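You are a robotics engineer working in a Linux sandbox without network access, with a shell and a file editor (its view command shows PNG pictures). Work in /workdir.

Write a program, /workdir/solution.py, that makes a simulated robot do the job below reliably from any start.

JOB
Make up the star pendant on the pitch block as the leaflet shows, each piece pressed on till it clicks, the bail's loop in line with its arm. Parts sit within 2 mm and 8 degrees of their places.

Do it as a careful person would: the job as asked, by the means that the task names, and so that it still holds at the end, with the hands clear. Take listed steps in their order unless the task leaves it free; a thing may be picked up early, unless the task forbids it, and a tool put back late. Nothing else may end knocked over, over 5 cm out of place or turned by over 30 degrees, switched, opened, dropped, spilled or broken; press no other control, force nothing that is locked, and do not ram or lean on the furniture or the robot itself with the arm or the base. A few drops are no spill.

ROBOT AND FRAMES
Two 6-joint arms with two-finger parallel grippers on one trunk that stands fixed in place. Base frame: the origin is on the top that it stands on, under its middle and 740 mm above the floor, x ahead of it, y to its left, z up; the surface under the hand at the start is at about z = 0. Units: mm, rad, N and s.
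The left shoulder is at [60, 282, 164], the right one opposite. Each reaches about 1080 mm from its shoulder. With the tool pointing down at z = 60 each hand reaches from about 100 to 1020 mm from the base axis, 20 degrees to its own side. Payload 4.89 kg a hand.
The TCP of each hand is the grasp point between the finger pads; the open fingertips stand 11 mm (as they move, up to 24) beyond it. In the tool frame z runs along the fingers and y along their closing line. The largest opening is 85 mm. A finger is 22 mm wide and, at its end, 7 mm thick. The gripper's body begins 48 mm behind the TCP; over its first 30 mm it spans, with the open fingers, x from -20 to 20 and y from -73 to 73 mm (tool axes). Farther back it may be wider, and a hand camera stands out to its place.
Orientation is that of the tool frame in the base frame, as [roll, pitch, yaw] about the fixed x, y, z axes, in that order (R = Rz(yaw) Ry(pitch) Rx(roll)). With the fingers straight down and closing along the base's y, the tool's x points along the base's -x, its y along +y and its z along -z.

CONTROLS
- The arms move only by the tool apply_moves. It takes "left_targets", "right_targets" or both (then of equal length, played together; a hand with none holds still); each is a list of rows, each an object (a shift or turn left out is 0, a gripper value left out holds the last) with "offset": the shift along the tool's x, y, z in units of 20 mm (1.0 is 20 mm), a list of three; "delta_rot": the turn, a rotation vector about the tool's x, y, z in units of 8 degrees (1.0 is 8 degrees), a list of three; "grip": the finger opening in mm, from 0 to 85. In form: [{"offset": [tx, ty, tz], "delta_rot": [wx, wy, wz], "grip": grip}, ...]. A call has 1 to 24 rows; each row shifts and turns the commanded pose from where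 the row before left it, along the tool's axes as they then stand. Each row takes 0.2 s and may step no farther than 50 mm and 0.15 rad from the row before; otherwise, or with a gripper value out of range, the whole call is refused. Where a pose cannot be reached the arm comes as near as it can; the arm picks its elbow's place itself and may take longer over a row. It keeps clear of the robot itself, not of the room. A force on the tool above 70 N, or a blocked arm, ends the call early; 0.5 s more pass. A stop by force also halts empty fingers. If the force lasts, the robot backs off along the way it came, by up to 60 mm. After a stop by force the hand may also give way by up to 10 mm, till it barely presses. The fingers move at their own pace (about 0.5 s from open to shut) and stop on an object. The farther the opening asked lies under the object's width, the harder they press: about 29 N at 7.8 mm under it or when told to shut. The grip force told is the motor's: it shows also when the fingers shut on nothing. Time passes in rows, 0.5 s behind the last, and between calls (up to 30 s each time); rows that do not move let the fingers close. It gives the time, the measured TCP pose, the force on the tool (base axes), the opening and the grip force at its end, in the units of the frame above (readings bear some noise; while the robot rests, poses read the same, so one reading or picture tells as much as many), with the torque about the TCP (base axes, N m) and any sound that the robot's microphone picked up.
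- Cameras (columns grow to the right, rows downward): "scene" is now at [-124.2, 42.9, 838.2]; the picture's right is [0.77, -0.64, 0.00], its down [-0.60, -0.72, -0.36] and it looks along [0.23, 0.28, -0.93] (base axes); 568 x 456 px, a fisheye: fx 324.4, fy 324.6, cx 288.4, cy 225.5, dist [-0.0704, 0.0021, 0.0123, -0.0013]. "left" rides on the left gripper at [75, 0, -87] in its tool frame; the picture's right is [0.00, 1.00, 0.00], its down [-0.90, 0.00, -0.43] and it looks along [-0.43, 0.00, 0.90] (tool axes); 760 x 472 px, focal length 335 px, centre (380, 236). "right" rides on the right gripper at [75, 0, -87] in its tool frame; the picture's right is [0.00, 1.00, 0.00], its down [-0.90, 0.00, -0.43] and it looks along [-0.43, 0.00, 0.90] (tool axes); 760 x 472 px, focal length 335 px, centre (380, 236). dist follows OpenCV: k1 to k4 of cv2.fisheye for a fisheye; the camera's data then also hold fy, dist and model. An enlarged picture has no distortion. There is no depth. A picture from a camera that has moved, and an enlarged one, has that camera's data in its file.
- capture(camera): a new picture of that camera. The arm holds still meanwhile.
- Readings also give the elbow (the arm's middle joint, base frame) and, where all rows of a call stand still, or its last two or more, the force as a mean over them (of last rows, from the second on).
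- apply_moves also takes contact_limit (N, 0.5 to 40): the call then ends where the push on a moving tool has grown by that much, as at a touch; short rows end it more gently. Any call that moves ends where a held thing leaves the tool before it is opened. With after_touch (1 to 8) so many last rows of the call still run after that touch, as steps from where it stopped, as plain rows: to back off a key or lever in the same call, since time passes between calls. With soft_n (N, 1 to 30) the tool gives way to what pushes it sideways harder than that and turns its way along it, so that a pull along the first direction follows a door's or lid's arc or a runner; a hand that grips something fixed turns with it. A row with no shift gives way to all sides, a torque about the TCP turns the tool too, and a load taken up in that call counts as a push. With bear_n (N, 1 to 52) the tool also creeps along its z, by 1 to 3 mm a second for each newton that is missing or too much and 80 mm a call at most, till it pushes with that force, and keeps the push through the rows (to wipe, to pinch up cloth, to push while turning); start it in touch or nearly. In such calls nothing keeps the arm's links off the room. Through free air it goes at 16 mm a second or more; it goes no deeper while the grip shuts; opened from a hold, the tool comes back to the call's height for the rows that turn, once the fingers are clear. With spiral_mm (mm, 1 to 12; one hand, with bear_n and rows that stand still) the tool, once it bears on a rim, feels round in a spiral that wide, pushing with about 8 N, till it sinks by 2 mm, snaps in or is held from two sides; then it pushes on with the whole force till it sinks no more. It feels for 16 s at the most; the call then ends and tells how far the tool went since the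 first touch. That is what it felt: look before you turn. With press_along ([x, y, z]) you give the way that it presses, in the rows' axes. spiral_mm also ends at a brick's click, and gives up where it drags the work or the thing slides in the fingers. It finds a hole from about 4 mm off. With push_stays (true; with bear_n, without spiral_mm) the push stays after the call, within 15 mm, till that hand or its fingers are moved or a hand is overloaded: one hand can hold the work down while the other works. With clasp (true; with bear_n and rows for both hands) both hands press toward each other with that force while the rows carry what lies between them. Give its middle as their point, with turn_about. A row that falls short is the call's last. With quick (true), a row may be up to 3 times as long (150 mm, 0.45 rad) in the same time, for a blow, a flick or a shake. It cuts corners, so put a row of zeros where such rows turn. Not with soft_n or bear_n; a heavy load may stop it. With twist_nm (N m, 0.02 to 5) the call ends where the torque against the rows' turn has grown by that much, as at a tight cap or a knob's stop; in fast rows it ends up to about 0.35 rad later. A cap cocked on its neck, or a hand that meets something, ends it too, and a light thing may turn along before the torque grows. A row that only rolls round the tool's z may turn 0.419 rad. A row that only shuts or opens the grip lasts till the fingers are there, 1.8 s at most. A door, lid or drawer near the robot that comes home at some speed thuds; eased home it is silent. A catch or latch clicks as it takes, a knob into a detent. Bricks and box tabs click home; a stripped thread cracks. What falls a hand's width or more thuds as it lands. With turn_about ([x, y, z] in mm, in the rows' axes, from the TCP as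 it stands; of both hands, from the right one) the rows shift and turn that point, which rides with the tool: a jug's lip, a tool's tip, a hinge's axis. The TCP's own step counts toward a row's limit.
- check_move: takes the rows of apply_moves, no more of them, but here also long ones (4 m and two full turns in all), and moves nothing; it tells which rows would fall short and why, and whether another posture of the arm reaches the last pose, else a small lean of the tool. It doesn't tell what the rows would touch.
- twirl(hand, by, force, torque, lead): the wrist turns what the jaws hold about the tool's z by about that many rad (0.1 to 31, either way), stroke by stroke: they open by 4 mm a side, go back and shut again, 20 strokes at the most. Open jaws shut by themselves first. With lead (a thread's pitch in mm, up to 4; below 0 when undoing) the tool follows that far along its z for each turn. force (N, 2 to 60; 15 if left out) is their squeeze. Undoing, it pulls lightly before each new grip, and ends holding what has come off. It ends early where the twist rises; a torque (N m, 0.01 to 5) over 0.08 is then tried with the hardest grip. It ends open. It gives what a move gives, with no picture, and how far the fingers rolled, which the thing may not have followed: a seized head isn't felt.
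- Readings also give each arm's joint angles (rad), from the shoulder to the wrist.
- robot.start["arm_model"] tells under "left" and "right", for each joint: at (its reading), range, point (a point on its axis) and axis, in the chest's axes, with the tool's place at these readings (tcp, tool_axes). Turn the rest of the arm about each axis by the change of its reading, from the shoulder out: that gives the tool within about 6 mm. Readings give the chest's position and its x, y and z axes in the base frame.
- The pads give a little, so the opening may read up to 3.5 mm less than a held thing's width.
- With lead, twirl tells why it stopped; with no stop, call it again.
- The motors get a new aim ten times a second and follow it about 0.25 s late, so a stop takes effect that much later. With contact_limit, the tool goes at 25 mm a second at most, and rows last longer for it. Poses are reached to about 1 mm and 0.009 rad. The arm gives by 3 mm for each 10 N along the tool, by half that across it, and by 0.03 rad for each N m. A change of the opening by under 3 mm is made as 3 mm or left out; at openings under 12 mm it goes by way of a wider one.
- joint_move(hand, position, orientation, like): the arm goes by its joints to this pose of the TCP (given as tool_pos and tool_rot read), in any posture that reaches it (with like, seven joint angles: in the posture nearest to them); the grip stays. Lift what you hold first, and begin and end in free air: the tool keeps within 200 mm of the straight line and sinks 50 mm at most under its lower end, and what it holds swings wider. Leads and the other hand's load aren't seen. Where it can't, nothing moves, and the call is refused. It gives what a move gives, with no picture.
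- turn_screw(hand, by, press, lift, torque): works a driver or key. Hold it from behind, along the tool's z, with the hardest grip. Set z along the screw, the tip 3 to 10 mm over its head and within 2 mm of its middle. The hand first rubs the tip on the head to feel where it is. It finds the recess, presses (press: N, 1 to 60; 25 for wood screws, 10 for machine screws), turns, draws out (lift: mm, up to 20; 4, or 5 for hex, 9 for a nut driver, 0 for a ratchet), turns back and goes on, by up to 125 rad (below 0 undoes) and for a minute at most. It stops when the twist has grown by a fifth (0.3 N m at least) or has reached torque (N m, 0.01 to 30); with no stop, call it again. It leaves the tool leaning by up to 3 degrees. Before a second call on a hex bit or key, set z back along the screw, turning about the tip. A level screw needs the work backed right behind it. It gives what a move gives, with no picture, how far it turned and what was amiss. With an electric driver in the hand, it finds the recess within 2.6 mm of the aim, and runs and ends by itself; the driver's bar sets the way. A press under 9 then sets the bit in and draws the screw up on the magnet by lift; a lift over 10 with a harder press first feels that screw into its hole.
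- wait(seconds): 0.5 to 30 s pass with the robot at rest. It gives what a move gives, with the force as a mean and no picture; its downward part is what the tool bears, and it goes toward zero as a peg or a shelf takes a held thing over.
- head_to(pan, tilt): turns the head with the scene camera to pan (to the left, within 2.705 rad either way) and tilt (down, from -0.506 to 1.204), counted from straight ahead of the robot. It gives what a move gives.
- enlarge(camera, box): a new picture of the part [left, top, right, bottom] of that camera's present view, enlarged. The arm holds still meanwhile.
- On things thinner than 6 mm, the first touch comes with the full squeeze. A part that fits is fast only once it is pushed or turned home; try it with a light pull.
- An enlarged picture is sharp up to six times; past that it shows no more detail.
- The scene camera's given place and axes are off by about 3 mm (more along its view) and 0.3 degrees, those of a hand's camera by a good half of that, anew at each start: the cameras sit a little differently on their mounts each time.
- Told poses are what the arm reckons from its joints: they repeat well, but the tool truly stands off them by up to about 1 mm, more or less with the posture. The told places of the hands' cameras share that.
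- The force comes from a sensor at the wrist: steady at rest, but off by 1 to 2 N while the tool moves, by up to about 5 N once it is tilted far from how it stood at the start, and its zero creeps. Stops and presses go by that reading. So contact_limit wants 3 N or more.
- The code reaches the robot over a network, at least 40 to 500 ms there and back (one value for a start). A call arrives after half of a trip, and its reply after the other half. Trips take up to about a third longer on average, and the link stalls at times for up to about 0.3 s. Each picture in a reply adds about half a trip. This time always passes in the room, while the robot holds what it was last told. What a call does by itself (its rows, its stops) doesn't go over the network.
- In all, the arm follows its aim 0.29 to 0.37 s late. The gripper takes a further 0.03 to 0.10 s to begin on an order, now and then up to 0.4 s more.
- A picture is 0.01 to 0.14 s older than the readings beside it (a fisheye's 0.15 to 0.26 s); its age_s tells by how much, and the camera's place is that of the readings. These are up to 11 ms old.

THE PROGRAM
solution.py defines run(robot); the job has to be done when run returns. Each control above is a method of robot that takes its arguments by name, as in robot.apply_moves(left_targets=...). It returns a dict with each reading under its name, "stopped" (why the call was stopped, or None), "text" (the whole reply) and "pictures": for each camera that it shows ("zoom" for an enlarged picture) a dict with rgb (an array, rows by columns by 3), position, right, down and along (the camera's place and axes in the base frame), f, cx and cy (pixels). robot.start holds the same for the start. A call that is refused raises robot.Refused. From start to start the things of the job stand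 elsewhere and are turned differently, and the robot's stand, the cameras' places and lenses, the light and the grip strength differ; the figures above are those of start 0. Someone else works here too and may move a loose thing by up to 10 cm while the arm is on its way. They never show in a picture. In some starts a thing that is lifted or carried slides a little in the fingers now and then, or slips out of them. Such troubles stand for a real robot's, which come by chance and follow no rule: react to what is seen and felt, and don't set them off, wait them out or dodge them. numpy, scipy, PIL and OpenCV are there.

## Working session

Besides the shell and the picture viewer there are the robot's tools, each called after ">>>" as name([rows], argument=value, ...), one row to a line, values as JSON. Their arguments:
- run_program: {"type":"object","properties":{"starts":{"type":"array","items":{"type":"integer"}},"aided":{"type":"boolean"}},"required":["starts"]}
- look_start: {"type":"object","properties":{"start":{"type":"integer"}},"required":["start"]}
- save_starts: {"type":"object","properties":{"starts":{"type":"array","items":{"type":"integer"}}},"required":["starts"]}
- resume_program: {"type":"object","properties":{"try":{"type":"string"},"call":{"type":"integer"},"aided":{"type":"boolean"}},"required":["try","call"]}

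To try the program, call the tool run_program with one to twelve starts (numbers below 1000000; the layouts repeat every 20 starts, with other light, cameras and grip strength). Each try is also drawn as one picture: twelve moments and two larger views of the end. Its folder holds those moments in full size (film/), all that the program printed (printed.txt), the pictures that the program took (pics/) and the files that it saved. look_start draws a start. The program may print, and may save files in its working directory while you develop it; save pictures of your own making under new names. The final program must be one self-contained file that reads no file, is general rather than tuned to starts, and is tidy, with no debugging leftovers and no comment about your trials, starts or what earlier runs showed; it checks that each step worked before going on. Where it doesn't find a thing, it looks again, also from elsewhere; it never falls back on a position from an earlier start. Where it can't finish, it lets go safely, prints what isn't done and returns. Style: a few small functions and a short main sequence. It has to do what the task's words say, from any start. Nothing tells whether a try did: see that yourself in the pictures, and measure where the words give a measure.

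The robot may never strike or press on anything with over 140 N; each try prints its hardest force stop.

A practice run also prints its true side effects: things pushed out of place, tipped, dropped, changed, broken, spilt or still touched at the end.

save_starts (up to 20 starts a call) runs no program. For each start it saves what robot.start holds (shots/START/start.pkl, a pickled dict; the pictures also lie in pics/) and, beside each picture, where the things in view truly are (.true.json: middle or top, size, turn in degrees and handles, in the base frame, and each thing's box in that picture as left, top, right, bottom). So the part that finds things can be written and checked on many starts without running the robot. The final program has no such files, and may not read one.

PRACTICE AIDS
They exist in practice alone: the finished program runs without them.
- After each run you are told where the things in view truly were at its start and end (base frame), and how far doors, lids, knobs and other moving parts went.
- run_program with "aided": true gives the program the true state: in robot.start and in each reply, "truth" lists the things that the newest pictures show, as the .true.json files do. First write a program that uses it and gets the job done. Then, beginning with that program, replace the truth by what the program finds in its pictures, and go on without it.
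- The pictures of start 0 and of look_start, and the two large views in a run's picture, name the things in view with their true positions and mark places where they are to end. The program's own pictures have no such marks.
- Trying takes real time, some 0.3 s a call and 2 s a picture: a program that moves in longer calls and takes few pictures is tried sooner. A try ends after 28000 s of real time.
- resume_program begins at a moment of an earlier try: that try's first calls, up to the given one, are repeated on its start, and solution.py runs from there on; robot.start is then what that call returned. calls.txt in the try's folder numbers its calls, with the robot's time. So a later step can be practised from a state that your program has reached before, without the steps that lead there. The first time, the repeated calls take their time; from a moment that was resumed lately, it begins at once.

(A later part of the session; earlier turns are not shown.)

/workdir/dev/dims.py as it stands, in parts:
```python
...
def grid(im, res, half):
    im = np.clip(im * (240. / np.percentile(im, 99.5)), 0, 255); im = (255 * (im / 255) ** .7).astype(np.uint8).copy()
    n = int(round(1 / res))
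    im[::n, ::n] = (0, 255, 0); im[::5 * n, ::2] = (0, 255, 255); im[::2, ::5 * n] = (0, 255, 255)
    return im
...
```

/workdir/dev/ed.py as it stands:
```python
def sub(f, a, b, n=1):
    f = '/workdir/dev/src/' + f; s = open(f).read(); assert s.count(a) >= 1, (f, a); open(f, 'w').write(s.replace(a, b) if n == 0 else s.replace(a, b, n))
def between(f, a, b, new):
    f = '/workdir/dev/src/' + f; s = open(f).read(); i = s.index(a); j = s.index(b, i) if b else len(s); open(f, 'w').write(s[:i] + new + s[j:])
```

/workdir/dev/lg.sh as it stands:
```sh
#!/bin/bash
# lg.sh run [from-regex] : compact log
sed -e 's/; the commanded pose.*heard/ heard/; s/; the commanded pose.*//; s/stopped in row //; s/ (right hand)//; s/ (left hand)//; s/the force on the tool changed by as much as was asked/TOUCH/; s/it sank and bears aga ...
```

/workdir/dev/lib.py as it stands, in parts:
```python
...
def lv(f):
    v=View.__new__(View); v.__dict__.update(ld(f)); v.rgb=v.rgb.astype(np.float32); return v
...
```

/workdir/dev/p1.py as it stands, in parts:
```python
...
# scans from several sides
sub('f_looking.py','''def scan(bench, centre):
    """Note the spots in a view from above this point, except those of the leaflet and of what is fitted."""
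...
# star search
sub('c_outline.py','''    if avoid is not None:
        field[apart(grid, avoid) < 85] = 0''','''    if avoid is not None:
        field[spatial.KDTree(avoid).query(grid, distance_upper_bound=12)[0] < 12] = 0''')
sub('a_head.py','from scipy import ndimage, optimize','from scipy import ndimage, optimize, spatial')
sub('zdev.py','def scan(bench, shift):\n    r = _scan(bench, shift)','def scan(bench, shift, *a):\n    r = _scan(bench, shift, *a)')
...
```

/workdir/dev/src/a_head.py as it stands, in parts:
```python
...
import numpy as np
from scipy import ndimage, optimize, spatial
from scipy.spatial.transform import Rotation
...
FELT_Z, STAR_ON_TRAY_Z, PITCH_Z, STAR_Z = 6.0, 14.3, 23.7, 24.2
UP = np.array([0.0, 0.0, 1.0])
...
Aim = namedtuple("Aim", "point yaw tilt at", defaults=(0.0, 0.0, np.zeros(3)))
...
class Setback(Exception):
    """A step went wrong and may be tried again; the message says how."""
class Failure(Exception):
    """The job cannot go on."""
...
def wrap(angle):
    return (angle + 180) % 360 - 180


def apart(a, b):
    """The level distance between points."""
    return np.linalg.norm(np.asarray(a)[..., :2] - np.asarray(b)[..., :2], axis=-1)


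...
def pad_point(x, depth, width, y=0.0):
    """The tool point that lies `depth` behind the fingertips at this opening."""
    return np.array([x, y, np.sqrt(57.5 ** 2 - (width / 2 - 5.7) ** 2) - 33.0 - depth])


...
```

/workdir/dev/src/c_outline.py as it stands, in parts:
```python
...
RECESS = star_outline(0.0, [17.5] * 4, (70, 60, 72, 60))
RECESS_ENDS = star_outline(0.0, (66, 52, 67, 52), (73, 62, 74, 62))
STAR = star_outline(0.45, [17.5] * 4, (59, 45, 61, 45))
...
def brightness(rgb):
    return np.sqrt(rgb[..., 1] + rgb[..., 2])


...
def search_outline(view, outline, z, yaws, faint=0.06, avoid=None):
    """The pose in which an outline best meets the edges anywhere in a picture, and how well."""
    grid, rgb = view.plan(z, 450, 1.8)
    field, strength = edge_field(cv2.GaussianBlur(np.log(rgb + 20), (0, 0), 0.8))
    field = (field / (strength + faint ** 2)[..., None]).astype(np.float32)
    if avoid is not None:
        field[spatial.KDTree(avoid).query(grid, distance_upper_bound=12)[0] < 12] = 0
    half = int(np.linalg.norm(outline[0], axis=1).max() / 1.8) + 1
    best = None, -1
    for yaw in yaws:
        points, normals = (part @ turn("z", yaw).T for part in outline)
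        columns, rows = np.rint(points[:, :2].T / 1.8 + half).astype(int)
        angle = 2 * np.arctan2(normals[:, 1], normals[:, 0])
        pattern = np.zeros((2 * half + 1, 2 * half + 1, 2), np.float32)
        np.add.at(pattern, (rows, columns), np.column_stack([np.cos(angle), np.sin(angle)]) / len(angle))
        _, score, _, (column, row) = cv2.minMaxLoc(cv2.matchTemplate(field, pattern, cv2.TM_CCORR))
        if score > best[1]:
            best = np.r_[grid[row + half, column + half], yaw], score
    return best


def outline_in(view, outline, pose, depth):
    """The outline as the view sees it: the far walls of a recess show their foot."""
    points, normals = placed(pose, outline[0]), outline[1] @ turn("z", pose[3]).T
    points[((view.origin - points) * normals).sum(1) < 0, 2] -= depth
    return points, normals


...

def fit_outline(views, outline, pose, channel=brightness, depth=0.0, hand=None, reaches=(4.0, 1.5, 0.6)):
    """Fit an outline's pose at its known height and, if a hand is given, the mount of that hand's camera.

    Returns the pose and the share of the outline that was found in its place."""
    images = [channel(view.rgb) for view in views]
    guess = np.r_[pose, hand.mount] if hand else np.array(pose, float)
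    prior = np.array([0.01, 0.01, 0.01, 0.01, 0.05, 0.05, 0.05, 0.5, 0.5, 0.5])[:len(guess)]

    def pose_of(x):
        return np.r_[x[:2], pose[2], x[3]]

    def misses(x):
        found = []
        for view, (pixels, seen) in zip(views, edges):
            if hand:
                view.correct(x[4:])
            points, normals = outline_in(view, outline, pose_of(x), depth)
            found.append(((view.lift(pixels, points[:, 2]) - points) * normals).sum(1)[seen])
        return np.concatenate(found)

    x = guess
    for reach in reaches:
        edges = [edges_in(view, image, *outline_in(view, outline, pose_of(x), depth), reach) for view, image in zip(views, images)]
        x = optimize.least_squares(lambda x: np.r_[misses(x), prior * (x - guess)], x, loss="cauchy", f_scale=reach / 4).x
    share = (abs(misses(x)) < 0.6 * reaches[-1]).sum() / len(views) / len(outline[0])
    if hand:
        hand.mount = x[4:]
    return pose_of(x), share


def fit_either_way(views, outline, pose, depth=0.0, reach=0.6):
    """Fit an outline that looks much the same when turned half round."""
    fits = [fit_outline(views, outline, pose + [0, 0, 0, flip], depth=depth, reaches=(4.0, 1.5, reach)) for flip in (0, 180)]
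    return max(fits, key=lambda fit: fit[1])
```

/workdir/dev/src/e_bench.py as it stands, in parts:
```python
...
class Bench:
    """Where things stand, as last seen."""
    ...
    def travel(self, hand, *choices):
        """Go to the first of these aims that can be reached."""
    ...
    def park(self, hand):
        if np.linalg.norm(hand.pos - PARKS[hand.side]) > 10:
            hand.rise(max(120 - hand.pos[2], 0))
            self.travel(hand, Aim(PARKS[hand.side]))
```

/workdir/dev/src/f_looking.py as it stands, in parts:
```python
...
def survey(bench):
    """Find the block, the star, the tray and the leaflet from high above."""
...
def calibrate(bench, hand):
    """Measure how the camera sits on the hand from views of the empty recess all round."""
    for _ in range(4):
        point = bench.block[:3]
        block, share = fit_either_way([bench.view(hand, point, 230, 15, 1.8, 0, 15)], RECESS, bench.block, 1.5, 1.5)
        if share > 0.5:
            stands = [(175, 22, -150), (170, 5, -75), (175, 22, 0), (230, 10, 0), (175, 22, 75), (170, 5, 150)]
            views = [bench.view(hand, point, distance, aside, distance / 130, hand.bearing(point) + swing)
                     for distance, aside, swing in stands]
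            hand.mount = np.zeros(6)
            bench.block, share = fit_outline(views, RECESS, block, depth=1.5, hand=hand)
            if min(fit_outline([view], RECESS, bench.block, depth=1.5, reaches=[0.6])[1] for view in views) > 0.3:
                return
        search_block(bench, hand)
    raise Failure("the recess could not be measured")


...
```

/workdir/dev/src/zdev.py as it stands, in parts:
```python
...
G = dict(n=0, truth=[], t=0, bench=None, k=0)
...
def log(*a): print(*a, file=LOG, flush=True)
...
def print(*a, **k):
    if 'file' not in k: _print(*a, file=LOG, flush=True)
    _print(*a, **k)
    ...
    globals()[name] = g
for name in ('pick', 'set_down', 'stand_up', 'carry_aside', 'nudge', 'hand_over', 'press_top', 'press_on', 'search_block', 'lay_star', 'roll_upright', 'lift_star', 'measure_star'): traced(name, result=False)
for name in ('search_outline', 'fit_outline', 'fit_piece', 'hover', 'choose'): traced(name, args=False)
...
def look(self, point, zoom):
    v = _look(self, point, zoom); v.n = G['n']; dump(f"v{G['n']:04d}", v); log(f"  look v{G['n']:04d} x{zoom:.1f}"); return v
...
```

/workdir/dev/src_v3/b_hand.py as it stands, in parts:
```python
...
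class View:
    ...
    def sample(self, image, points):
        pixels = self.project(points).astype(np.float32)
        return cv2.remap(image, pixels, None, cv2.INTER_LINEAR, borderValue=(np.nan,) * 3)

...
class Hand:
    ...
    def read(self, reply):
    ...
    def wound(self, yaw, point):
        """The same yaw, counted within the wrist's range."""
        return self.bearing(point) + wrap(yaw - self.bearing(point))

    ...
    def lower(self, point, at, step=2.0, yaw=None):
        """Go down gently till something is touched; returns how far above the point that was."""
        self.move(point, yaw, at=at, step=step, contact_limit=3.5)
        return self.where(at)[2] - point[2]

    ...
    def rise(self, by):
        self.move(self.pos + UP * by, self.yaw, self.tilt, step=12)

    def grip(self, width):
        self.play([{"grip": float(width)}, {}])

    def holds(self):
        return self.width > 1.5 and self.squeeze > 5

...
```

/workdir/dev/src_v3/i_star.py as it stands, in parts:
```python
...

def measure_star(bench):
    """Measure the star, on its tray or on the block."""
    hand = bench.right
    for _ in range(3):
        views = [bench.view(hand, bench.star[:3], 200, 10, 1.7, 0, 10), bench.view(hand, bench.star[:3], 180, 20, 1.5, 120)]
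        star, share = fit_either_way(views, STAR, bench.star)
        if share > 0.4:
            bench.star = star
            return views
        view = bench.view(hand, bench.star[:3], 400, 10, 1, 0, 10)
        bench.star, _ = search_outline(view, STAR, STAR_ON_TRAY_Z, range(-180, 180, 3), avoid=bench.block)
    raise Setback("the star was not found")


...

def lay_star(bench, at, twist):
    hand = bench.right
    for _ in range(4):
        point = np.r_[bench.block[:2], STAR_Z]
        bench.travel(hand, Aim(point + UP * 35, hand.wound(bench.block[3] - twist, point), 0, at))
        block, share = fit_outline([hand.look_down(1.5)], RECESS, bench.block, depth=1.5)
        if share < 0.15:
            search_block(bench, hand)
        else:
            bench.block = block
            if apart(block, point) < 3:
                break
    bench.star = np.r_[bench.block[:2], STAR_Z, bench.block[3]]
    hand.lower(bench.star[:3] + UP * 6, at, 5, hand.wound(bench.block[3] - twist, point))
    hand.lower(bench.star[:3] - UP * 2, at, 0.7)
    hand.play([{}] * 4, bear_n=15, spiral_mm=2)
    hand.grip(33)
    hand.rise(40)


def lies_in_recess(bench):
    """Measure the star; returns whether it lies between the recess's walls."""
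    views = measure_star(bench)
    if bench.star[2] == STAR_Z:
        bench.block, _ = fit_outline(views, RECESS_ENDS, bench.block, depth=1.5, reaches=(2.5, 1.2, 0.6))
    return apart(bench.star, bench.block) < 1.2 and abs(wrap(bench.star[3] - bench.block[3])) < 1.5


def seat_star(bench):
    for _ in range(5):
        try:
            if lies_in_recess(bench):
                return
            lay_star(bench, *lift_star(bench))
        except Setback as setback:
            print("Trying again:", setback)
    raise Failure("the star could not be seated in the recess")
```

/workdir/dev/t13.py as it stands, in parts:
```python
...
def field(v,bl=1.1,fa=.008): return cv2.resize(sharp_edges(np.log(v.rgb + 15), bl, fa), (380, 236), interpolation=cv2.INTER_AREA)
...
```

```bash
cd /workdir/dev; cat > p2.py <<'E'
from ed import *
sub('a_head.py','from scipy import ndimage, optimize, spatial','from scipy import ndimage, optimize')
sub('c_outline.py','''    if avoid is not None:
        field[spatial.KDTree(avoid).query(grid, distance_upper_bound=12)[0] < 12] = 0
''','')
sub('c_outline.py','''    best = None, -1
''','''    centres, best = grid[half:-half, half:-half], (None, -1)
    allowed = None if avoid is None else np.uint8(apart(centres, avoid) > 10)
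''')
sub('c_outline.py','cv2.TM_CCORR))\n        if score > best[1]:\n            best = np.r_[grid[row + half, column + half], yaw], score','cv2.TM_CCORR), allowed)\n        if score > best[1]:\n            best = np.r_[centres[row, column], yaw], score')
sub('c_outline.py','"""The pose in which an outline best meets the edges anywhere in a picture, and how well."""','"""The pose in which an outline best meets the edges in a picture, anywhere but at `avoid`, and how well."""')
sub('c_outline.py','hand=None, reaches=(4.0, 1.5, 0.6)):\n    """Fit an outline\'s pose at its known height and, if a hand is given, the mount of that hand\'s camera.',
 'hand=None, reaches=(4.0, 1.5, 0.6), any_height=False):\n    """Fit an outline\'s pose and, if a hand is given, the mount of that hand\'s camera.')
sub('c_outline.py','return np.r_[x[:2], pose[2], x[3]]','return np.r_[x[:2], x[2] if any_height else pose[2], x[3]]')
between('c_outline.py','def fit_either_way',None,'''def fit_either_way(views, outline, pose, **options):
    """Fit an outline that looks much the same when turned half round."""
    return max((fit_outline(views, outline, pose + [0, 0, 0, flip], **options) for flip in (0, 180)), key=lambda fit: fit[1])


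''')
sub('f_looking.py','''        block, share = fit_either_way([bench.view(hand, point, 230, 15, 1.8, 0, 15)], RECESS, bench.block, 1.5, 1.5)''',
'''        view = bench.view(hand, point, 230, 15, 1.8, 0, 15)
        block, share = fit_either_way([view], RECESS, bench.block, depth=1.5, reaches=(4.0, 1.5, 1.5))''')
between('i_star.py','def measure_star','def lay_star','''def search_star(bench):
    """Look from high above for a star that was moved or has slipped; the empty recess has the same shape."""
    view = bench.view(bench.right, (bench.star[:3] + bench.block[:3]) / 2, 400, 10, 1, 0, 10)
    for avoid in (bench.block, None):
        bench.star, score = search_outline(view, STAR, STAR_ON_TRAY_Z, range(-180, 180, 3), avoid=avoid)
        if score > 0.55:
            return


def lift_star(bench):
    """Take the star by its bezel; returns where its origin is in the hand and its yaw from the hand's."""
    hand, point, at = bench.right, bench.star[:3], pad_point(0, -1, 25)
    hand.grip(34)
    bench.travel(hand, *(Aim(point + UP * 25, (bench.star[3] + 45) % 90 + more, 0, at) for more in (90, 0, -90)))
    if hand.lower(point, at) < 4.5:
        hand.grip(15)
    if not hand.holds() or abs(hand.width - 24) > 3.5:
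        hand.grip(36)
        hand.rise(40)
        raise Setback("the fingers did not get the star's bezel")
    star, _ = fit_outline([hand.look(point, 1.5)], STAR, bench.star, reaches=(2.5, 1.2, 0.6))
    at = hand.rot.T @ (star[:3] - hand.pos)
    hand.rise(50)
    return at, star[3] - hand.yaw


''')
between('i_star.py','def lies_in_recess',None,'''def lies_in_recess(bench):
    """Measure the star, wherever it lies; returns whether that is between the recess's walls."""
    hand, point = bench.right, bench.star[:3]
    views = [bench.view(hand, point, 200, 10, 1.7, 0, 10), bench.view(hand, point, 180, 20, 1.5, 120)]
    star, share = fit_either_way(views, STAR, bench.star, reaches=(6.0, 3.0, 1.5, 0.6), any_height=True)
    if share < 0.2:
        raise Setback("the star is not where it was")
    bench.star = star
    if apart(star, bench.block) < 10:
        bench.block, _ = fit_outline(views, RECESS_ENDS, bench.block, depth=1.5, reaches=(2.5, 1.2, 0.6))
    return share > 0.4 and apart(star, bench.block) < 1.2 and abs(wrap(star[3] - bench.block[3])) < 1.5


def seat_star(bench):
    lost = False
    for _ in range(8):
        try:
            if lost:
                search_star(bench)
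            lost = False
            if lies_in_recess(bench):
                bench.star[2] = STAR_Z
                return
            lay_star(bench, *lift_star(bench))
        except Setback as setback:
            print("Trying again:", setback)
            lost = True
    raise Failure("the star could not be seated in the recess")


''')
sub('zdev.py',"'lift_star', 'measure_star')","'lift_star', 'lies_in_recess', 'search_star')")
E
python3 p2.py; cat > e14.py <<'E'


def main(robot):
    b = Bench(robot)
    survey(b); b.park(b.right); b.park(b.left); calibrate(b, b.right)
    h = b.right; home = None
    for frac, dx, dyaw in ((0.3, 0, 10), (0.5, 0, 30), (0.62, 20, -20), (0.8, -10, 15), (0.97, 3, 6), (0.5, -110, 40), (0.6, -80, 20)):
        lies_in_recess(b)
        if home is None: home = b.star.copy()
        at, tw = lift_star(b)
        p = home[:3] + (b.block[:3] - home[:3]) * frac + [dx, 0, 0]; p[2] = 60
        b.travel(h, Aim(p, h.wound(home[3] - tw + dyaw, p), 0, at)); h.grip(36); robot.wait(seconds=1)
        r = robot.capture(camera='right'); t0 = G['t']
        print('DROP', frac, [(t['centre'], t['yaw'], t['tilt']) for t in r['truth'] if 'star' in t['name']])
        b.star = home.copy()
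        seat_star(b)
        r = robot.capture(camera='right')
        print(' ->', round(G['t'] - t0), b.star, [(t['centre'], t['yaw'], t['tilt']) for t in r['truth'] if 'star' in t['name'] or 'block' in t['name']])
E
./build.sh e14.py
```

```text
(no output)
```

>>> run_program(starts=[204,205,214,211], aided=true)

```text
start 204: the program ran to its end; ended at 293 s after 169 calls; force stops 0; side effects: none; picture: runs/023_start204/film.png
truly, at the start (base frame, mm): pitch block middle [323.0, 144.0, 12.0], turned -91.0 degrees; big silver star middle [293.0, 354.0, 17.0], turned -106.0 degrees; leaflet middle [548.0, 199.0, 133.0], turned -96.0 degrees
truly, at the end (base frame, mm): pitch block middle [323.0, 144.0, 12.0], turned -91.0 degrees; big silver star middle [326.0, 181.0, 28.0], turned -109.0 degrees; plate tray middle [294.0, 354.0, 7.0], turned -106.0 degrees; leaflet middle [548.0, 199.0, 133.0], turned -96.0 degrees; stone tray middle [303.0, -75.0, 7.0], turned -90.0 degrees
DROP 0.3 [([303.0, 290.0, 17.0], -97.0, 0)]
Trying again: the fingers did not get the star's bezel
 -> 86 [324.76 143.86  24.2  -90.5 ] [([323.0, 144.0, 12.0], -91.0, 0), ([324.0, 144.0, 26.0], -90.0, 0)]
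DROP 0.5 [([310.0, 251.0, 22.0], -75.0, 10)]
Trying again: the fingers did not get the star's bezel
 -> 86 [325.05 144.36  24.2  -91.  ] [([323.0, 144.0, 12.0], -91.0, 0), ([324.0, 144.0, 26.0], -91.0, 0)]
all last):
  File "solution.py", line 1281, in run
    try: main(Spy(robot))
         ~~~~^^^^^^^^^^^^
  File "solution.py", line 1296, in main
    b.travel(h, Aim(p, h.wound(home[3] - tw + dyaw, p), 0, at)); h.grip(36); robot.wait(seconds=1)
    ~~~~~~~~^^^^^^^^^^^^^^^^^^^^^^^^^^^^^^^^^^^^^^^^^^^^^^^^^^^
  File "solution.py", line 629, in travel
    raise Setback(stopped)
<run_path>.Setback: stopped in row 6 (right hand): the held thing left the tool; the commanded pose is now the measured one

calls 169 sim 293s real 244s

start 205: the program ran to its end; ended at 442 s after 253 calls; force stops 0; side effects: none; picture: runs/023_start205/film.png
truly, at the start (base frame, mm): pitch block middle [199.0, 135.0, 12.0], turned -93.0 degrees; big silver star middle [208.0, 320.0, 17.0], turned -89.0 degrees; leaflet middle [433.0, 84.0, 133.0], turned -83.0 degrees; plate tray middle [209.0, 320.0, 7.0], turned -89.0 degrees
truly, at the end (base frame, mm): pitch block middle [106.0, 134.0, 12.0], turned -94.0 degrees; big silver star middle [194.0, 136.0, 24.0], turned -94.0 degrees; moonstone setting middle [194.0, 27.0, 5.0], turned -120.0 degrees; plate tray middle [209.0, 320.0, 7.0], turned -89.0 degrees; stone tray middle [203.0, -75.0, 7.0], turned -90.0 degrees; leaflet middle [433.0, 84.0, 133.0], turned -83.0 degrees
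DROP 0.3 [([206.0, 265.0, 17.0], -79.0, 0)]
Trying again: the fingers did not get the star's bezel
Traceback (most recent call last):
  File "solution.py", line 1281, in run
    try: main(Spy(robot))
         ~~~~^^^^^^^^^^^^
  File "solution.py", line 1300, in main
    seat_star(b)
    ~~~~~~~~~^^^
  File "solution.py", line 1161, in seat_star
    raise Failure("the star could not be seated in the recess")
<run_path>.Failure: the star could not be seated in the recess

calls 253 sim 442s real 416s

start 214: the program ran to its end; ended at 617 s after 296 calls; force stops 0; side effects: none; picture: runs/023_start214/film.png
truly, at the start (base frame, mm): pitch block middle [313.0, 94.0, 12.0], turned 77.0 degrees; big silver star middle [307.0, 303.0, 17.0], turned -83.0 degrees; drilled silver ball middle [386.0, -45.0, 4.0], turned 1.0 degrees; drilled silver ball middle [354.0, -227.0, 4.0], turned 19.0 degrees; leaflet middle [532.0, 55.0, 133.0], turned -90.0 degrees; plate tray middle [308.0, 304.0, 7.0], turned -83.0 degrees; stone tray middle [303.0, -125.0, 7.0], turned -90.0 degrees
truly, at the end (base frame, mm): pitch block middle [313.0, 93.0, 12.0], turned 77.0 degrees; big silver star middle [329.0, 180.0, 20.0], turned -102.0 degrees; plate tray middle [308.0, 304.0, 7.0], turned -83.0 degrees; leaflet middle [532.0, 55.0, 133.0], turned -90.0 degrees; stone tray middle [303.0, -125.0, 7.0], turned -90.0 degrees
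DROP 0.3 [([308.0, 241.0, 17.0], -73.0, 0)]
Trying again: the fingers did not get the star's bezel
 -> 112 [311.25  93.05  24.2   76.86] [([313.0, 94.0, 12.0], 77.0, 0), ([312.0, 94.0, 26.0], 77.0, 0)]
DROP 0.5 [([310.0, 200.0, 18.0], -55.0, 12)]
Trying again: the fingers did not get the star's bezel
 -> 101 [310.83  93.43  24.2   76.96] [([313.0, 93.0, 12.0], 77.0, 0), ([312.0, 94.0, 26.0], 77.0, 0)]
DROP 0.62 [([330.0, 179.0, 20.0], -103.0, 19)]
Trying again: the fingers did not get the star's bezel
Trying again: the fingers did not get the star's bezel
Trying again: the fingers did not get the star's bezel
Trying again: the fingers did not get the star's bezel
Trying again: the fingers did not get the star's bezel
Trying again: the fingers did not get the star's bezel
Trying again: the fingers did not get the star's bezel
Trying again: the fingers did not get the star's bezel
Traceback (most recent call last):
  File "solution.py", line 1281, in run
    try: main(Spy(robot))
         ~~~~^^^^^^^^^^^^
  File "solution.py", line 1300, in main
    seat_star(b)
    ~~~~~~~~~^^^
  File "solution.py", line 1161, in seat_star
    raise Failure("the star could not be seated in the recess")
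<run_path>.Failure: the star could not be seated in the recess

calls 296 sim 616s real 453s

start 211: the program ran to its end; ended at 416 s after 238 calls; force stops 0; side effects: none; picture: runs/023_start211/film.png
truly, at the start (base frame, mm): pitch block middle [317.0, 149.0, 12.0], turned -89.0 degrees; big silver star middle [311.0, 305.0, 17.0], turned -87.0 degrees; amethyst middle [361.0, -138.0, 15.0], turned 159.0 degrees; drilled silver ball middle [385.0, -14.0, 4.0], turned -99.0 degrees; leaflet middle [533.0, 156.0, 133.0], turned -95.0 degrees; plate tray middle [312.0, 305.0, 7.0], turned -87.0 degrees; stone tray middle [303.0, -75.0, 7.0], turned -90.0 degrees
truly, at the end (base frame, mm): pitch block middle [317.0, 149.0, 12.0], turned -89.0 degrees; big silver star middle [318.0, 238.0, 21.0], turned -50.0 degrees; amethyst middle [361.0, -138.0, 15.0], turned 159.0 degrees; garnet setting middle [257.0, 30.0, 6.0], turned 70.0 degrees; drilled silver ball middle [385.0, -14.0, 4.0], turned -99.0 degrees; plate tray middle [312.0, 305.0, 7.0], turned -87.0 degrees; leaflet middle [533.0, 156.0, 133.0], turned -95.0 degrees; stone tray middle [303.0, -75.0, 7.0], turned -90.0 degrees
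DROP 0.3 [([316.0, 260.0, 21.0], -79.0, 9)]
Trying again: the fingers did not get the star's bezel
 -> 84 [319.33 149.46  24.2  -88.42] [([317.0, 149.0, 12.0], -89.0, 0), ([318.0, 149.0, 26.0], -88.0, 0)]
DROP 0.5 [([315.0, 231.0, 23.0], -55.0, 17)]
Trying again: the fingers did not get the star's bezel
Trying again: the fingers did not get the star's bezel
Trying again: the fingers did not get the star's bezel
Trying again: the fingers did not get the star's bezel
Trying again: the fingers did not get the star's bezel
Trying again: the fingers did not get the star's bezel
Trying again: the fingers did not get the star's bezel
Trying again: the fingers did not get the star's bezel
Traceback (most recent call last):
  File "solution.py", line 1281, in run
    try: main(Spy(robot))
         ~~~~^^^^^^^^^^^^
  File "solution.py", line 1300, in main
    seat_star(b)
    ~~~~~~~~~^^^
  File "solution.py", line 1161, in seat_star
    raise Failure("the star could not be seated in the recess")
<run_path>.Failure: the star could not be seated in the recess

calls 238 sim 416s real 304s
```

```bash
cd /workdir/dev; ./lg.sh 023_start205 | grep -v check: | sed -n '/DROP/,$p' | head -75 | cut -c1-150; ./lg.sh 023_start211 | grep -v check: | sed -n '/DROP 0.5/,$p' | head -36 | cut -c1-150
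```

```text
DROP 0.3 [([206.0, 265.0, 17.0], -79.0, 0)]
#59 t77 lies_in_recess
 fit_outline -> ([211.38 319.35 29.26 -90.37], 0.35)
 fit_outline -> ([211.41 319.61 28.94 89.71], 0.34)
#72 t89 lift_star
 #73 r grip 34 pos [203.8, 331.5, 118.3] F [0.2, 0.8, -0.5] w 33.6 
 #76 r {'cl': 3.5} pos [211.4, 319.8, 54.1] F [-0.8, 0.6, -0.7] w 33.6 
 #77 r grip 15 pos [211.4, 319.7, 54.0] F [-1.0, 0.6, -0.6] w 14.4 
 #78 r grip 36 pos [211.4, 319.7, 54.0] F [-0.7, 0.4, -0.5] w 36.5 
Trying again: the fingers did not get the star's bezel
#79 t100 search_star
 search_outline -> ([206.84 265.6 14.3 -78. ], 0.97)
#86 t108 lies_in_recess
 fit_outline -> ([207.15 265.55 14.03 -79.14], 0.93)
 fit_outline -> ([207.16 265.62 13.7 100.77], 0.50)
#108 t118 lift_star
 #109 r grip 34 pos [213.5, 277.4, 96.4] F [-0.1, -0.1, 0.2] w 33.6 
 #116 r {'cl': 3.5} pos [207.2, 266.0, 38.2] F [0.9, -0.4, 0.5] w 33.6 
 #117 r grip 15 pos [207.2, 266.1, 38.8] F [0.9, -0.2, 2.1] w 23.2 
 fit_outline -> ([207.44 265.75 14.03 -79.3 ], 0.47)
#119 t133 lay_star [ 0.4 0.19 24.77] -224.98
 fit_outline -> ([199.53 134.44 23.7 -94.62], 0.31)
 #123 r {'cl': 3.5} pos [199.6, 135.2, 54.3] F [-0.2, -0.1, 0.1] w 23.2 
 #124 r {'cl': 3.5} pos [199.7, 135.3, 50.1] F [-1.1, 0.2, 1.2] w 23.2 10: TOUCH 
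 #125 r {'bear_n': 15, 'spiral_mm': 2} pos [198.1, 136.4, 49.6] F [-0.4, -2.4, 8.5] w 23.2 
 #126 r grip 33 pos [198.2, 136.4, 50.1] F [0.2, -0.1, 1.7] w 33.6 
#127 t160 lies_in_recess
 fit_outline -> ([195.81 133.71 22.16 -95.7 ], 0.33)
 fit_outline -> ([195.68 133.18 21. 84.29], 0.29)
 fit_outline -> ([199.33 133.05 23.7 -96.2 ], 0.34)
#133 t170 lift_star
 #134 r grip 34 pos [192.6, 146.0, 106.6] F [0.1, 0.0, 0.4] w 33.6 
 #137 r {'cl': 3.5} pos [195.9, 133.7, 49.3] F [0.1, 0.3, 2.1] w 33.6 14: TOUCH 
 #138 r grip 15 pos [195.7, 133.5, 49.9] F [0.0, 0.1, 2.8] w 23.2 
 fit_outline -> ([194.67 133.49 22.16 -94.54], 0.40)
#140 t180 lay_star [-0.72 0.76 27.74] -223.78
 fit_outline -> ([199.72 133.76 23.7 -96.07], 0.30)
 #144 r {'cl': 3.5} pos [200.5, 133.6, 57.9] F [-0.1, 0.3, -0.3] w 23.2 
 #145 r {'cl': 3.5} pos [200.5, 133.7, 49.7] F [-0.5, -0.2, 0.5] w 23.2 
 #146 r {'bear_n': 15, 'spiral_mm': 2} pos [199.3, 131.3, 49.6] F [3.1, -0.9, 9.3] w 23.2 
 #147 r grip 33 pos [199.3, 131.4, 50.1] F [0.8, 0.6, 1.6] w 32.3 
#148 t207 lies_in_recess
 fit_outline -> ([195.86 129.32 22.04 -95.52], 0.36)
 fit_outline -> ([195.78 128.64 21.1 84.47], 0.32)
 fit_outline -> ([198.5 131.69 23.7 -96.98], 0.32)
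#154 t217 lift_star
 #155 r grip 34 pos [192.7, 145.9, 106.0] F [-0.1, -0.3, 0.7] w 32.3 
 #158 r {'cl': 3.5} pos [196.2, 129.6, 49.3] F [0.1, -0.8, 1.9] w 32.8 14: TOUCH 
 #159 r grip 15 pos [196.3, 129.9, 50.0] F [-0.2, -0.9, 3.2] w 23.2 
 fit_outline -> ([195.26 129.56 22.04 -95.99], 0.44)
#161 t227 lay_star [-0.26 0.91 27.97] -225.57
 fit_outline -> ([199.42 132.86 23.7 -94.88], 0.28)
 #165 r {'cl': 3.5} pos [200.1, 133.2, 58.0] F [-0.4, -0.2, -0.2] w 23.2 
 #166 r {'cl': 3.5} pos [200.5, 133.3, 49.8] F [-0.4, 0.4, 0.5] w 23.2 
 #167 r {'bear_n': 15, 'spiral_mm': 2} pos [199.0, 134.7, 49.5] F [0.7, -2.7, 8.5] w 23.2 
 #168 r grip 33 pos [199.2, 134.8, 49.8] F [1.3, 0.1, 1.5] w 33.3 
#169 t255 lies_in_recess
 fit_outline -> ([195.56 131.22 21.92 -95.28], 0.35)
 fit_outline -> ([195.36 130.8 19.69 84.58], 0.33)
 fit_outline -> ([198.92 134.24 23.7 -96.77], 0.32)
#175 t264 lift_star
 #176 r grip 34 pos [193.0, 144.2, 106.4] F [0.4, -0.5, 0.3] w 33.6 
 #179 r {'cl': 3.5} pos [195.5, 131.1, 49.5] F [-0.5, 0.1, 2.1] w 33.6 14: TOUCH 
 #180 r grip 15 pos [195.4, 131.3, 50.0] F [-0.4, -0.4, 3.5] w 23.2 
 fit_outline -> ([193.98 131.84 21.92 -95.48], 0.38)
#182 t274 lay_star [-1.39 0.84 28.08] -225.58
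 fit_outline -> ([198.81 134.77 23.7 -95.62], 0.26)
 #186 r {'cl': 3.5} pos [200.4, 133.8, 57.5] F [-0.1, 0.0, 0.5] w 23.2 
 #187 r {'cl': 3.5} pos [200.2, 133.6, 49.9] F [-1.2, -0.3, 2.6] w 23.2 
 #188 r {'bear_n': 15, 'spiral_mm': 2} pos [199.6, 135.9, 49.6] F [-2.4, -2.0, 9.1] w 23.2 
 #189 r grip 33 pos [199.8, 135.8, 49.9] F [0.4, -0.1, 1.4] w 32.3 
#190 t301 lies_in_recess
 fit_outline -> ([196.21 133.41 22.87 -96.07], 0.38)
 fit_outline -> ([195.87 132.76 20.96 84.05], 0.31)
 fit_outline -> ([198.57 136.19 23.7 -97.05], 0.35)
DROP 0.5 [([315.0, 231.0, 23.0], -55.0, 17)]
#111 t188 lies_in_recess
 fit_outline -> ([314.88 303.65 26.16 -88.1 ], 0.38)
 fit_outline -> ([314.59 302.47 26.4 91.83], 0.44)
#118 t200 lift_star
 #119 r grip 34 pos [305.7, 317.5, 96.5] F [0.6, 0.4, 0.1] w 33.6 
 #122 r {'cl': 3.5} pos [314.7, 302.9, 52.3] F [0.1, 0.0, 0.8] w 33.6 
 #123 r grip 15 pos [314.7, 302.9, 52.2] F [0.4, -0.2, 0.8] w 14.4 
 #124 r grip 36 pos [314.8, 302.9, 52.2] F [0.1, 0.1, 0.9] w 36.4 
Trying again: the fingers did not get the star's bezel
#125 t212 search_star
 search_outline -> ([315.38 229.9 14.3 -57. ], 0.94)
#129 t220 lies_in_recess
 fit_outline -> ([317.56 231.69 26.25 -57.55], 0.39)
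 fit_outline -> ([317.03 231.89 26.92 122.79], 0.28)
#135 t230 lift_star
 #136 r grip 34 pos [308.3, 241.7, 97.4] F [0.4, 0.9, 0.1] w 33.6 
 #139 r {'cl': 3.5} pos [316.8, 231.6, 51.5] F [1.0, 0.2, 1.1] w 33.6 
 #140 r grip 15 pos [316.8, 231.6, 51.5] F [1.0, -0.1, 1.2] w 14.4 
 #141 r grip 36 pos [316.8, 231.6, 51.5] F [1.1, -0.1, 1.2] w 36.4 
Trying again: the fingers did not get the star's bezel
#142 t242 search_star
 search_outline -> ([318.54 239.6 14.3 -51. ], 0.91)
#146 t250 lies_in_recess
 fit_outline -> ([317.57 238.72 11.47 -51.21], 0.45)
 fit_outline -> ([318.62 240.14 22.41 129.55], 0.23)
#152 t260 lift_star
 #153 r grip 34 pos [311.5, 251.2, 96.9] F [1.4, 0.3, 0.6] w 33.6 
 #156 r {'cl': 3.5} pos [316.8, 238.6, 48.2] F [0.7, 0.1, 1.6] w 33.6 10: TOUCH 
 #157 r grip 36 pos [316.8, 238.5, 48.1] F [0.8, 0.6, 0.6] w 36.4 
Trying again: the fingers did not get the star's bezel
#158 t272 search_star
 search_outline -> ([316.73 238.56 14.3 -51. ], 0.87)
#162 t280 lies_in_recess
 fit_outline -> ([317.65 238.55 11.93 -51.32], 0.40)
 fit_outline -> ([318.8 240.46 26.03 128.94], 0.28)
```

View /workdir/runs/023_start205/film.png

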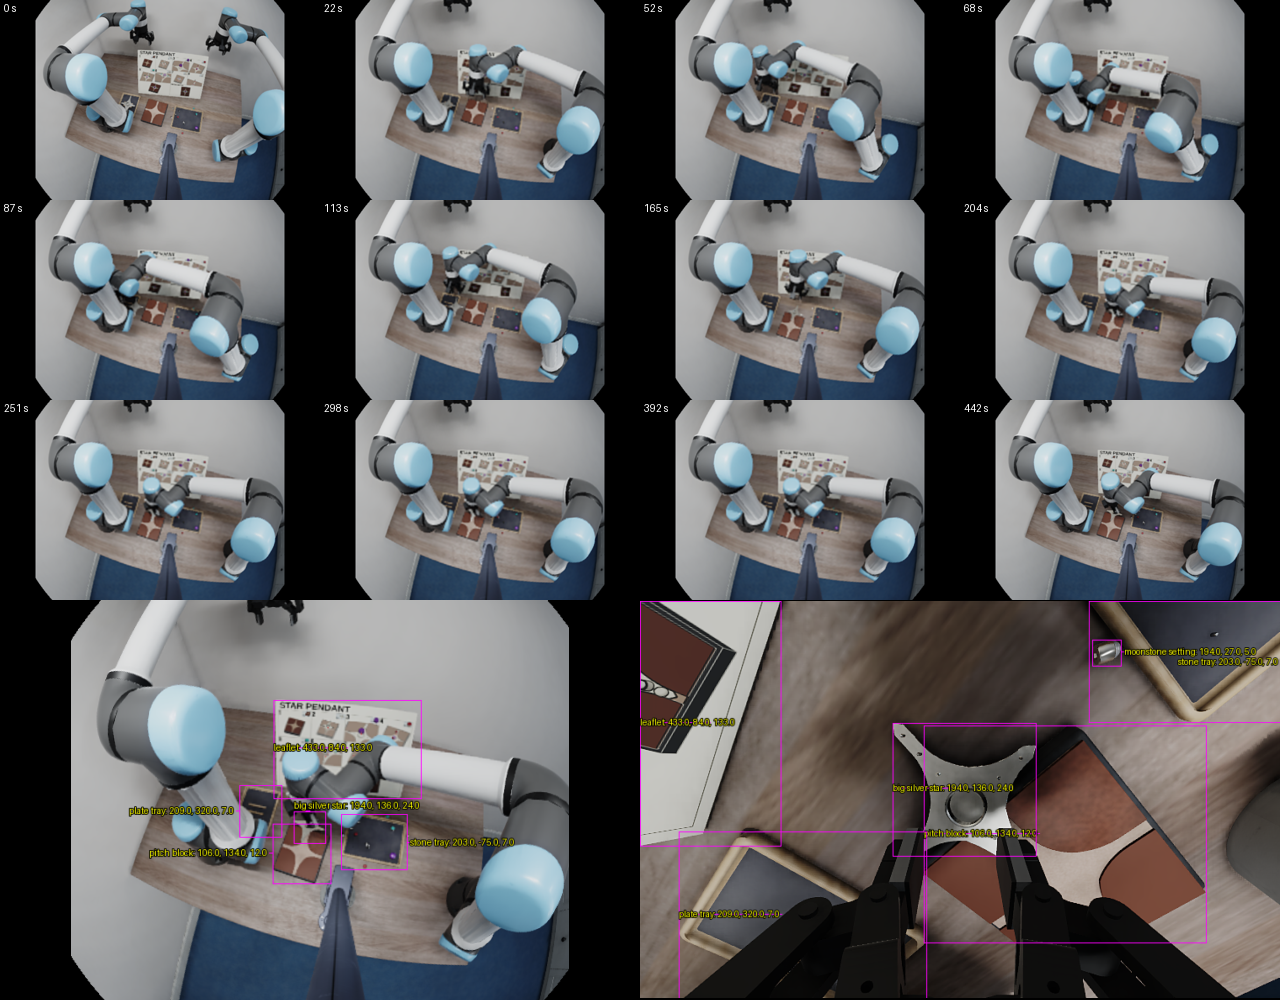

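```bash
cd /workdir/dev; cat > sh1.py <<'E'
from lib import *
import re, lib
num=r'-?\d+\.?\d*(?:e-?\d+)?'
def nums(s): return np.array([float(x) for x in re.findall(num,s)])
def data(pat='021*'):
    for f in sorted(glob.glob(f'/workdir/runs/{pat}/log.txt')):
        L=open(f).read().split('\n'); ctx=''
        for i,l in enumerate(L[:-1]):
            if l.startswith('#') and ' t' in l[:8]: ctx=l.split()[2]
            if l.startswith('  look') and L[i+1].startswith('  fit_outline') and ctx in('press_on','press_top','lay_star') and l.endswith(('x1.6','x1.5')):
                a=nums(L[i+1]); yield ctx=='lay_star',f[:-7]+l.split()[1]+'.pk',a[:4],a[4]
def shares(v,outline,pose,depth):
    im=brightness(v.rgb); pts,nor=outline_in(v,outline,pose,depth); out=[]
    for reach in (0.6,2.0):
        steps=np.arange(-reach-.3,reach+.31,.04); tr=pts[:,None]+nor[:,None]*steps[:,None]
        fall=np.nan_to_num(-ndimage.gaussian_filter1d(v.sample(im,tr),3,axis=1,order=1,mode='nearest'))
        ok=abs(steps[fall.argmax(1)])<0.36
        out+=[(ok&(fall.max(1)>t)).mean() for t in (0.03,0.06,0.1,0.15)]
    return out
if __name__=='__main__':
    rng=np.random.default_rng(0); R={}
    for k,(lay,f,pose,share) in enumerate(data()):
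        if not lay and k%2: continue
        v=lv(f); o,d=(RECESS,1.5) if lay else (STAR,0)
        R.setdefault((lay,'true'),[]).append([share]+shares(v,o,pose,d))
        for j in range(8 if lay else 2):
            r=rng.uniform(7,25) if j%2 else rng.uniform(25,100); a=rng.uniform(0,6.28)
            p,s=fit_outline([v],o,pose+[r*np.cos(a),r*np.sin(a),0,rng.normal(0,3)],depth=d)
            if apart(p,pose)>1.5: R.setdefault((lay,'near' if j%2 else 'far'),[]).append([s]+shares(v,o,p,d))
    for k,a in R.items():
        print(k,len(a)); print(np.percentile(a,[0,5,50] if k[1]=='true' else [50,95,100],axis=0))
E
time python3 sh1.py
```

```text
(True, 'true') 12
[[0.37 0.42 0.39 0.36 0.32 0.38 0.38 0.36 0.32]
 [0.4  0.43 0.41 0.39 0.36 0.41 0.4  0.39 0.36]
 [0.52 0.54 0.52 0.51 0.51 0.53 0.51 0.51 0.51]]
(True, 'far') 48
[[0.26 0.1  0.04 0.02 0.02 0.07 0.04 0.02 0.01]
 [0.41 0.24 0.13 0.08 0.06 0.16 0.1  0.06 0.06]
 [0.42 0.36 0.17 0.11 0.1  0.21 0.12 0.1  0.09]]
(True, 'near') 48
[[0.28 0.19 0.11 0.09 0.07 0.12 0.09 0.08 0.07]
 [0.37 0.32 0.22 0.17 0.15 0.23 0.19 0.17 0.14]
 [0.39 0.35 0.3  0.27 0.26 0.28 0.27 0.26 0.25]]
(False, 'true') 72
[[0.52 0.54 0.54 0.54 0.54 0.52 0.52 0.52 0.52]
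 [0.59 0.59 0.59 0.59 0.58 0.57 0.57 0.57 0.57]
 [0.8  0.82 0.82 0.81 0.8  0.8  0.8  0.8  0.8 ]]
(False, 'far') 72
[[0.28 0.1  0.04 0.02 0.01 0.07 0.03 0.02 0.01]
 [0.38 0.24 0.1  0.06 0.06 0.15 0.09 0.06 0.06]
 [0.45 0.31 0.13 0.1  0.09 0.16 0.1  0.09 0.09]]
(False, 'near') 66
[[0.18 0.19 0.12 0.1  0.1  0.14 0.11 0.09 0.08]
 [0.37 0.31 0.22 0.2  0.18 0.22 0.19 0.17 0.16]
 [0.38 0.42 0.31 0.28 0.28 0.33 0.3  0.27 0.27]]
real	0m12.157s
user	0m12.053s
sys	0m0.108s
```

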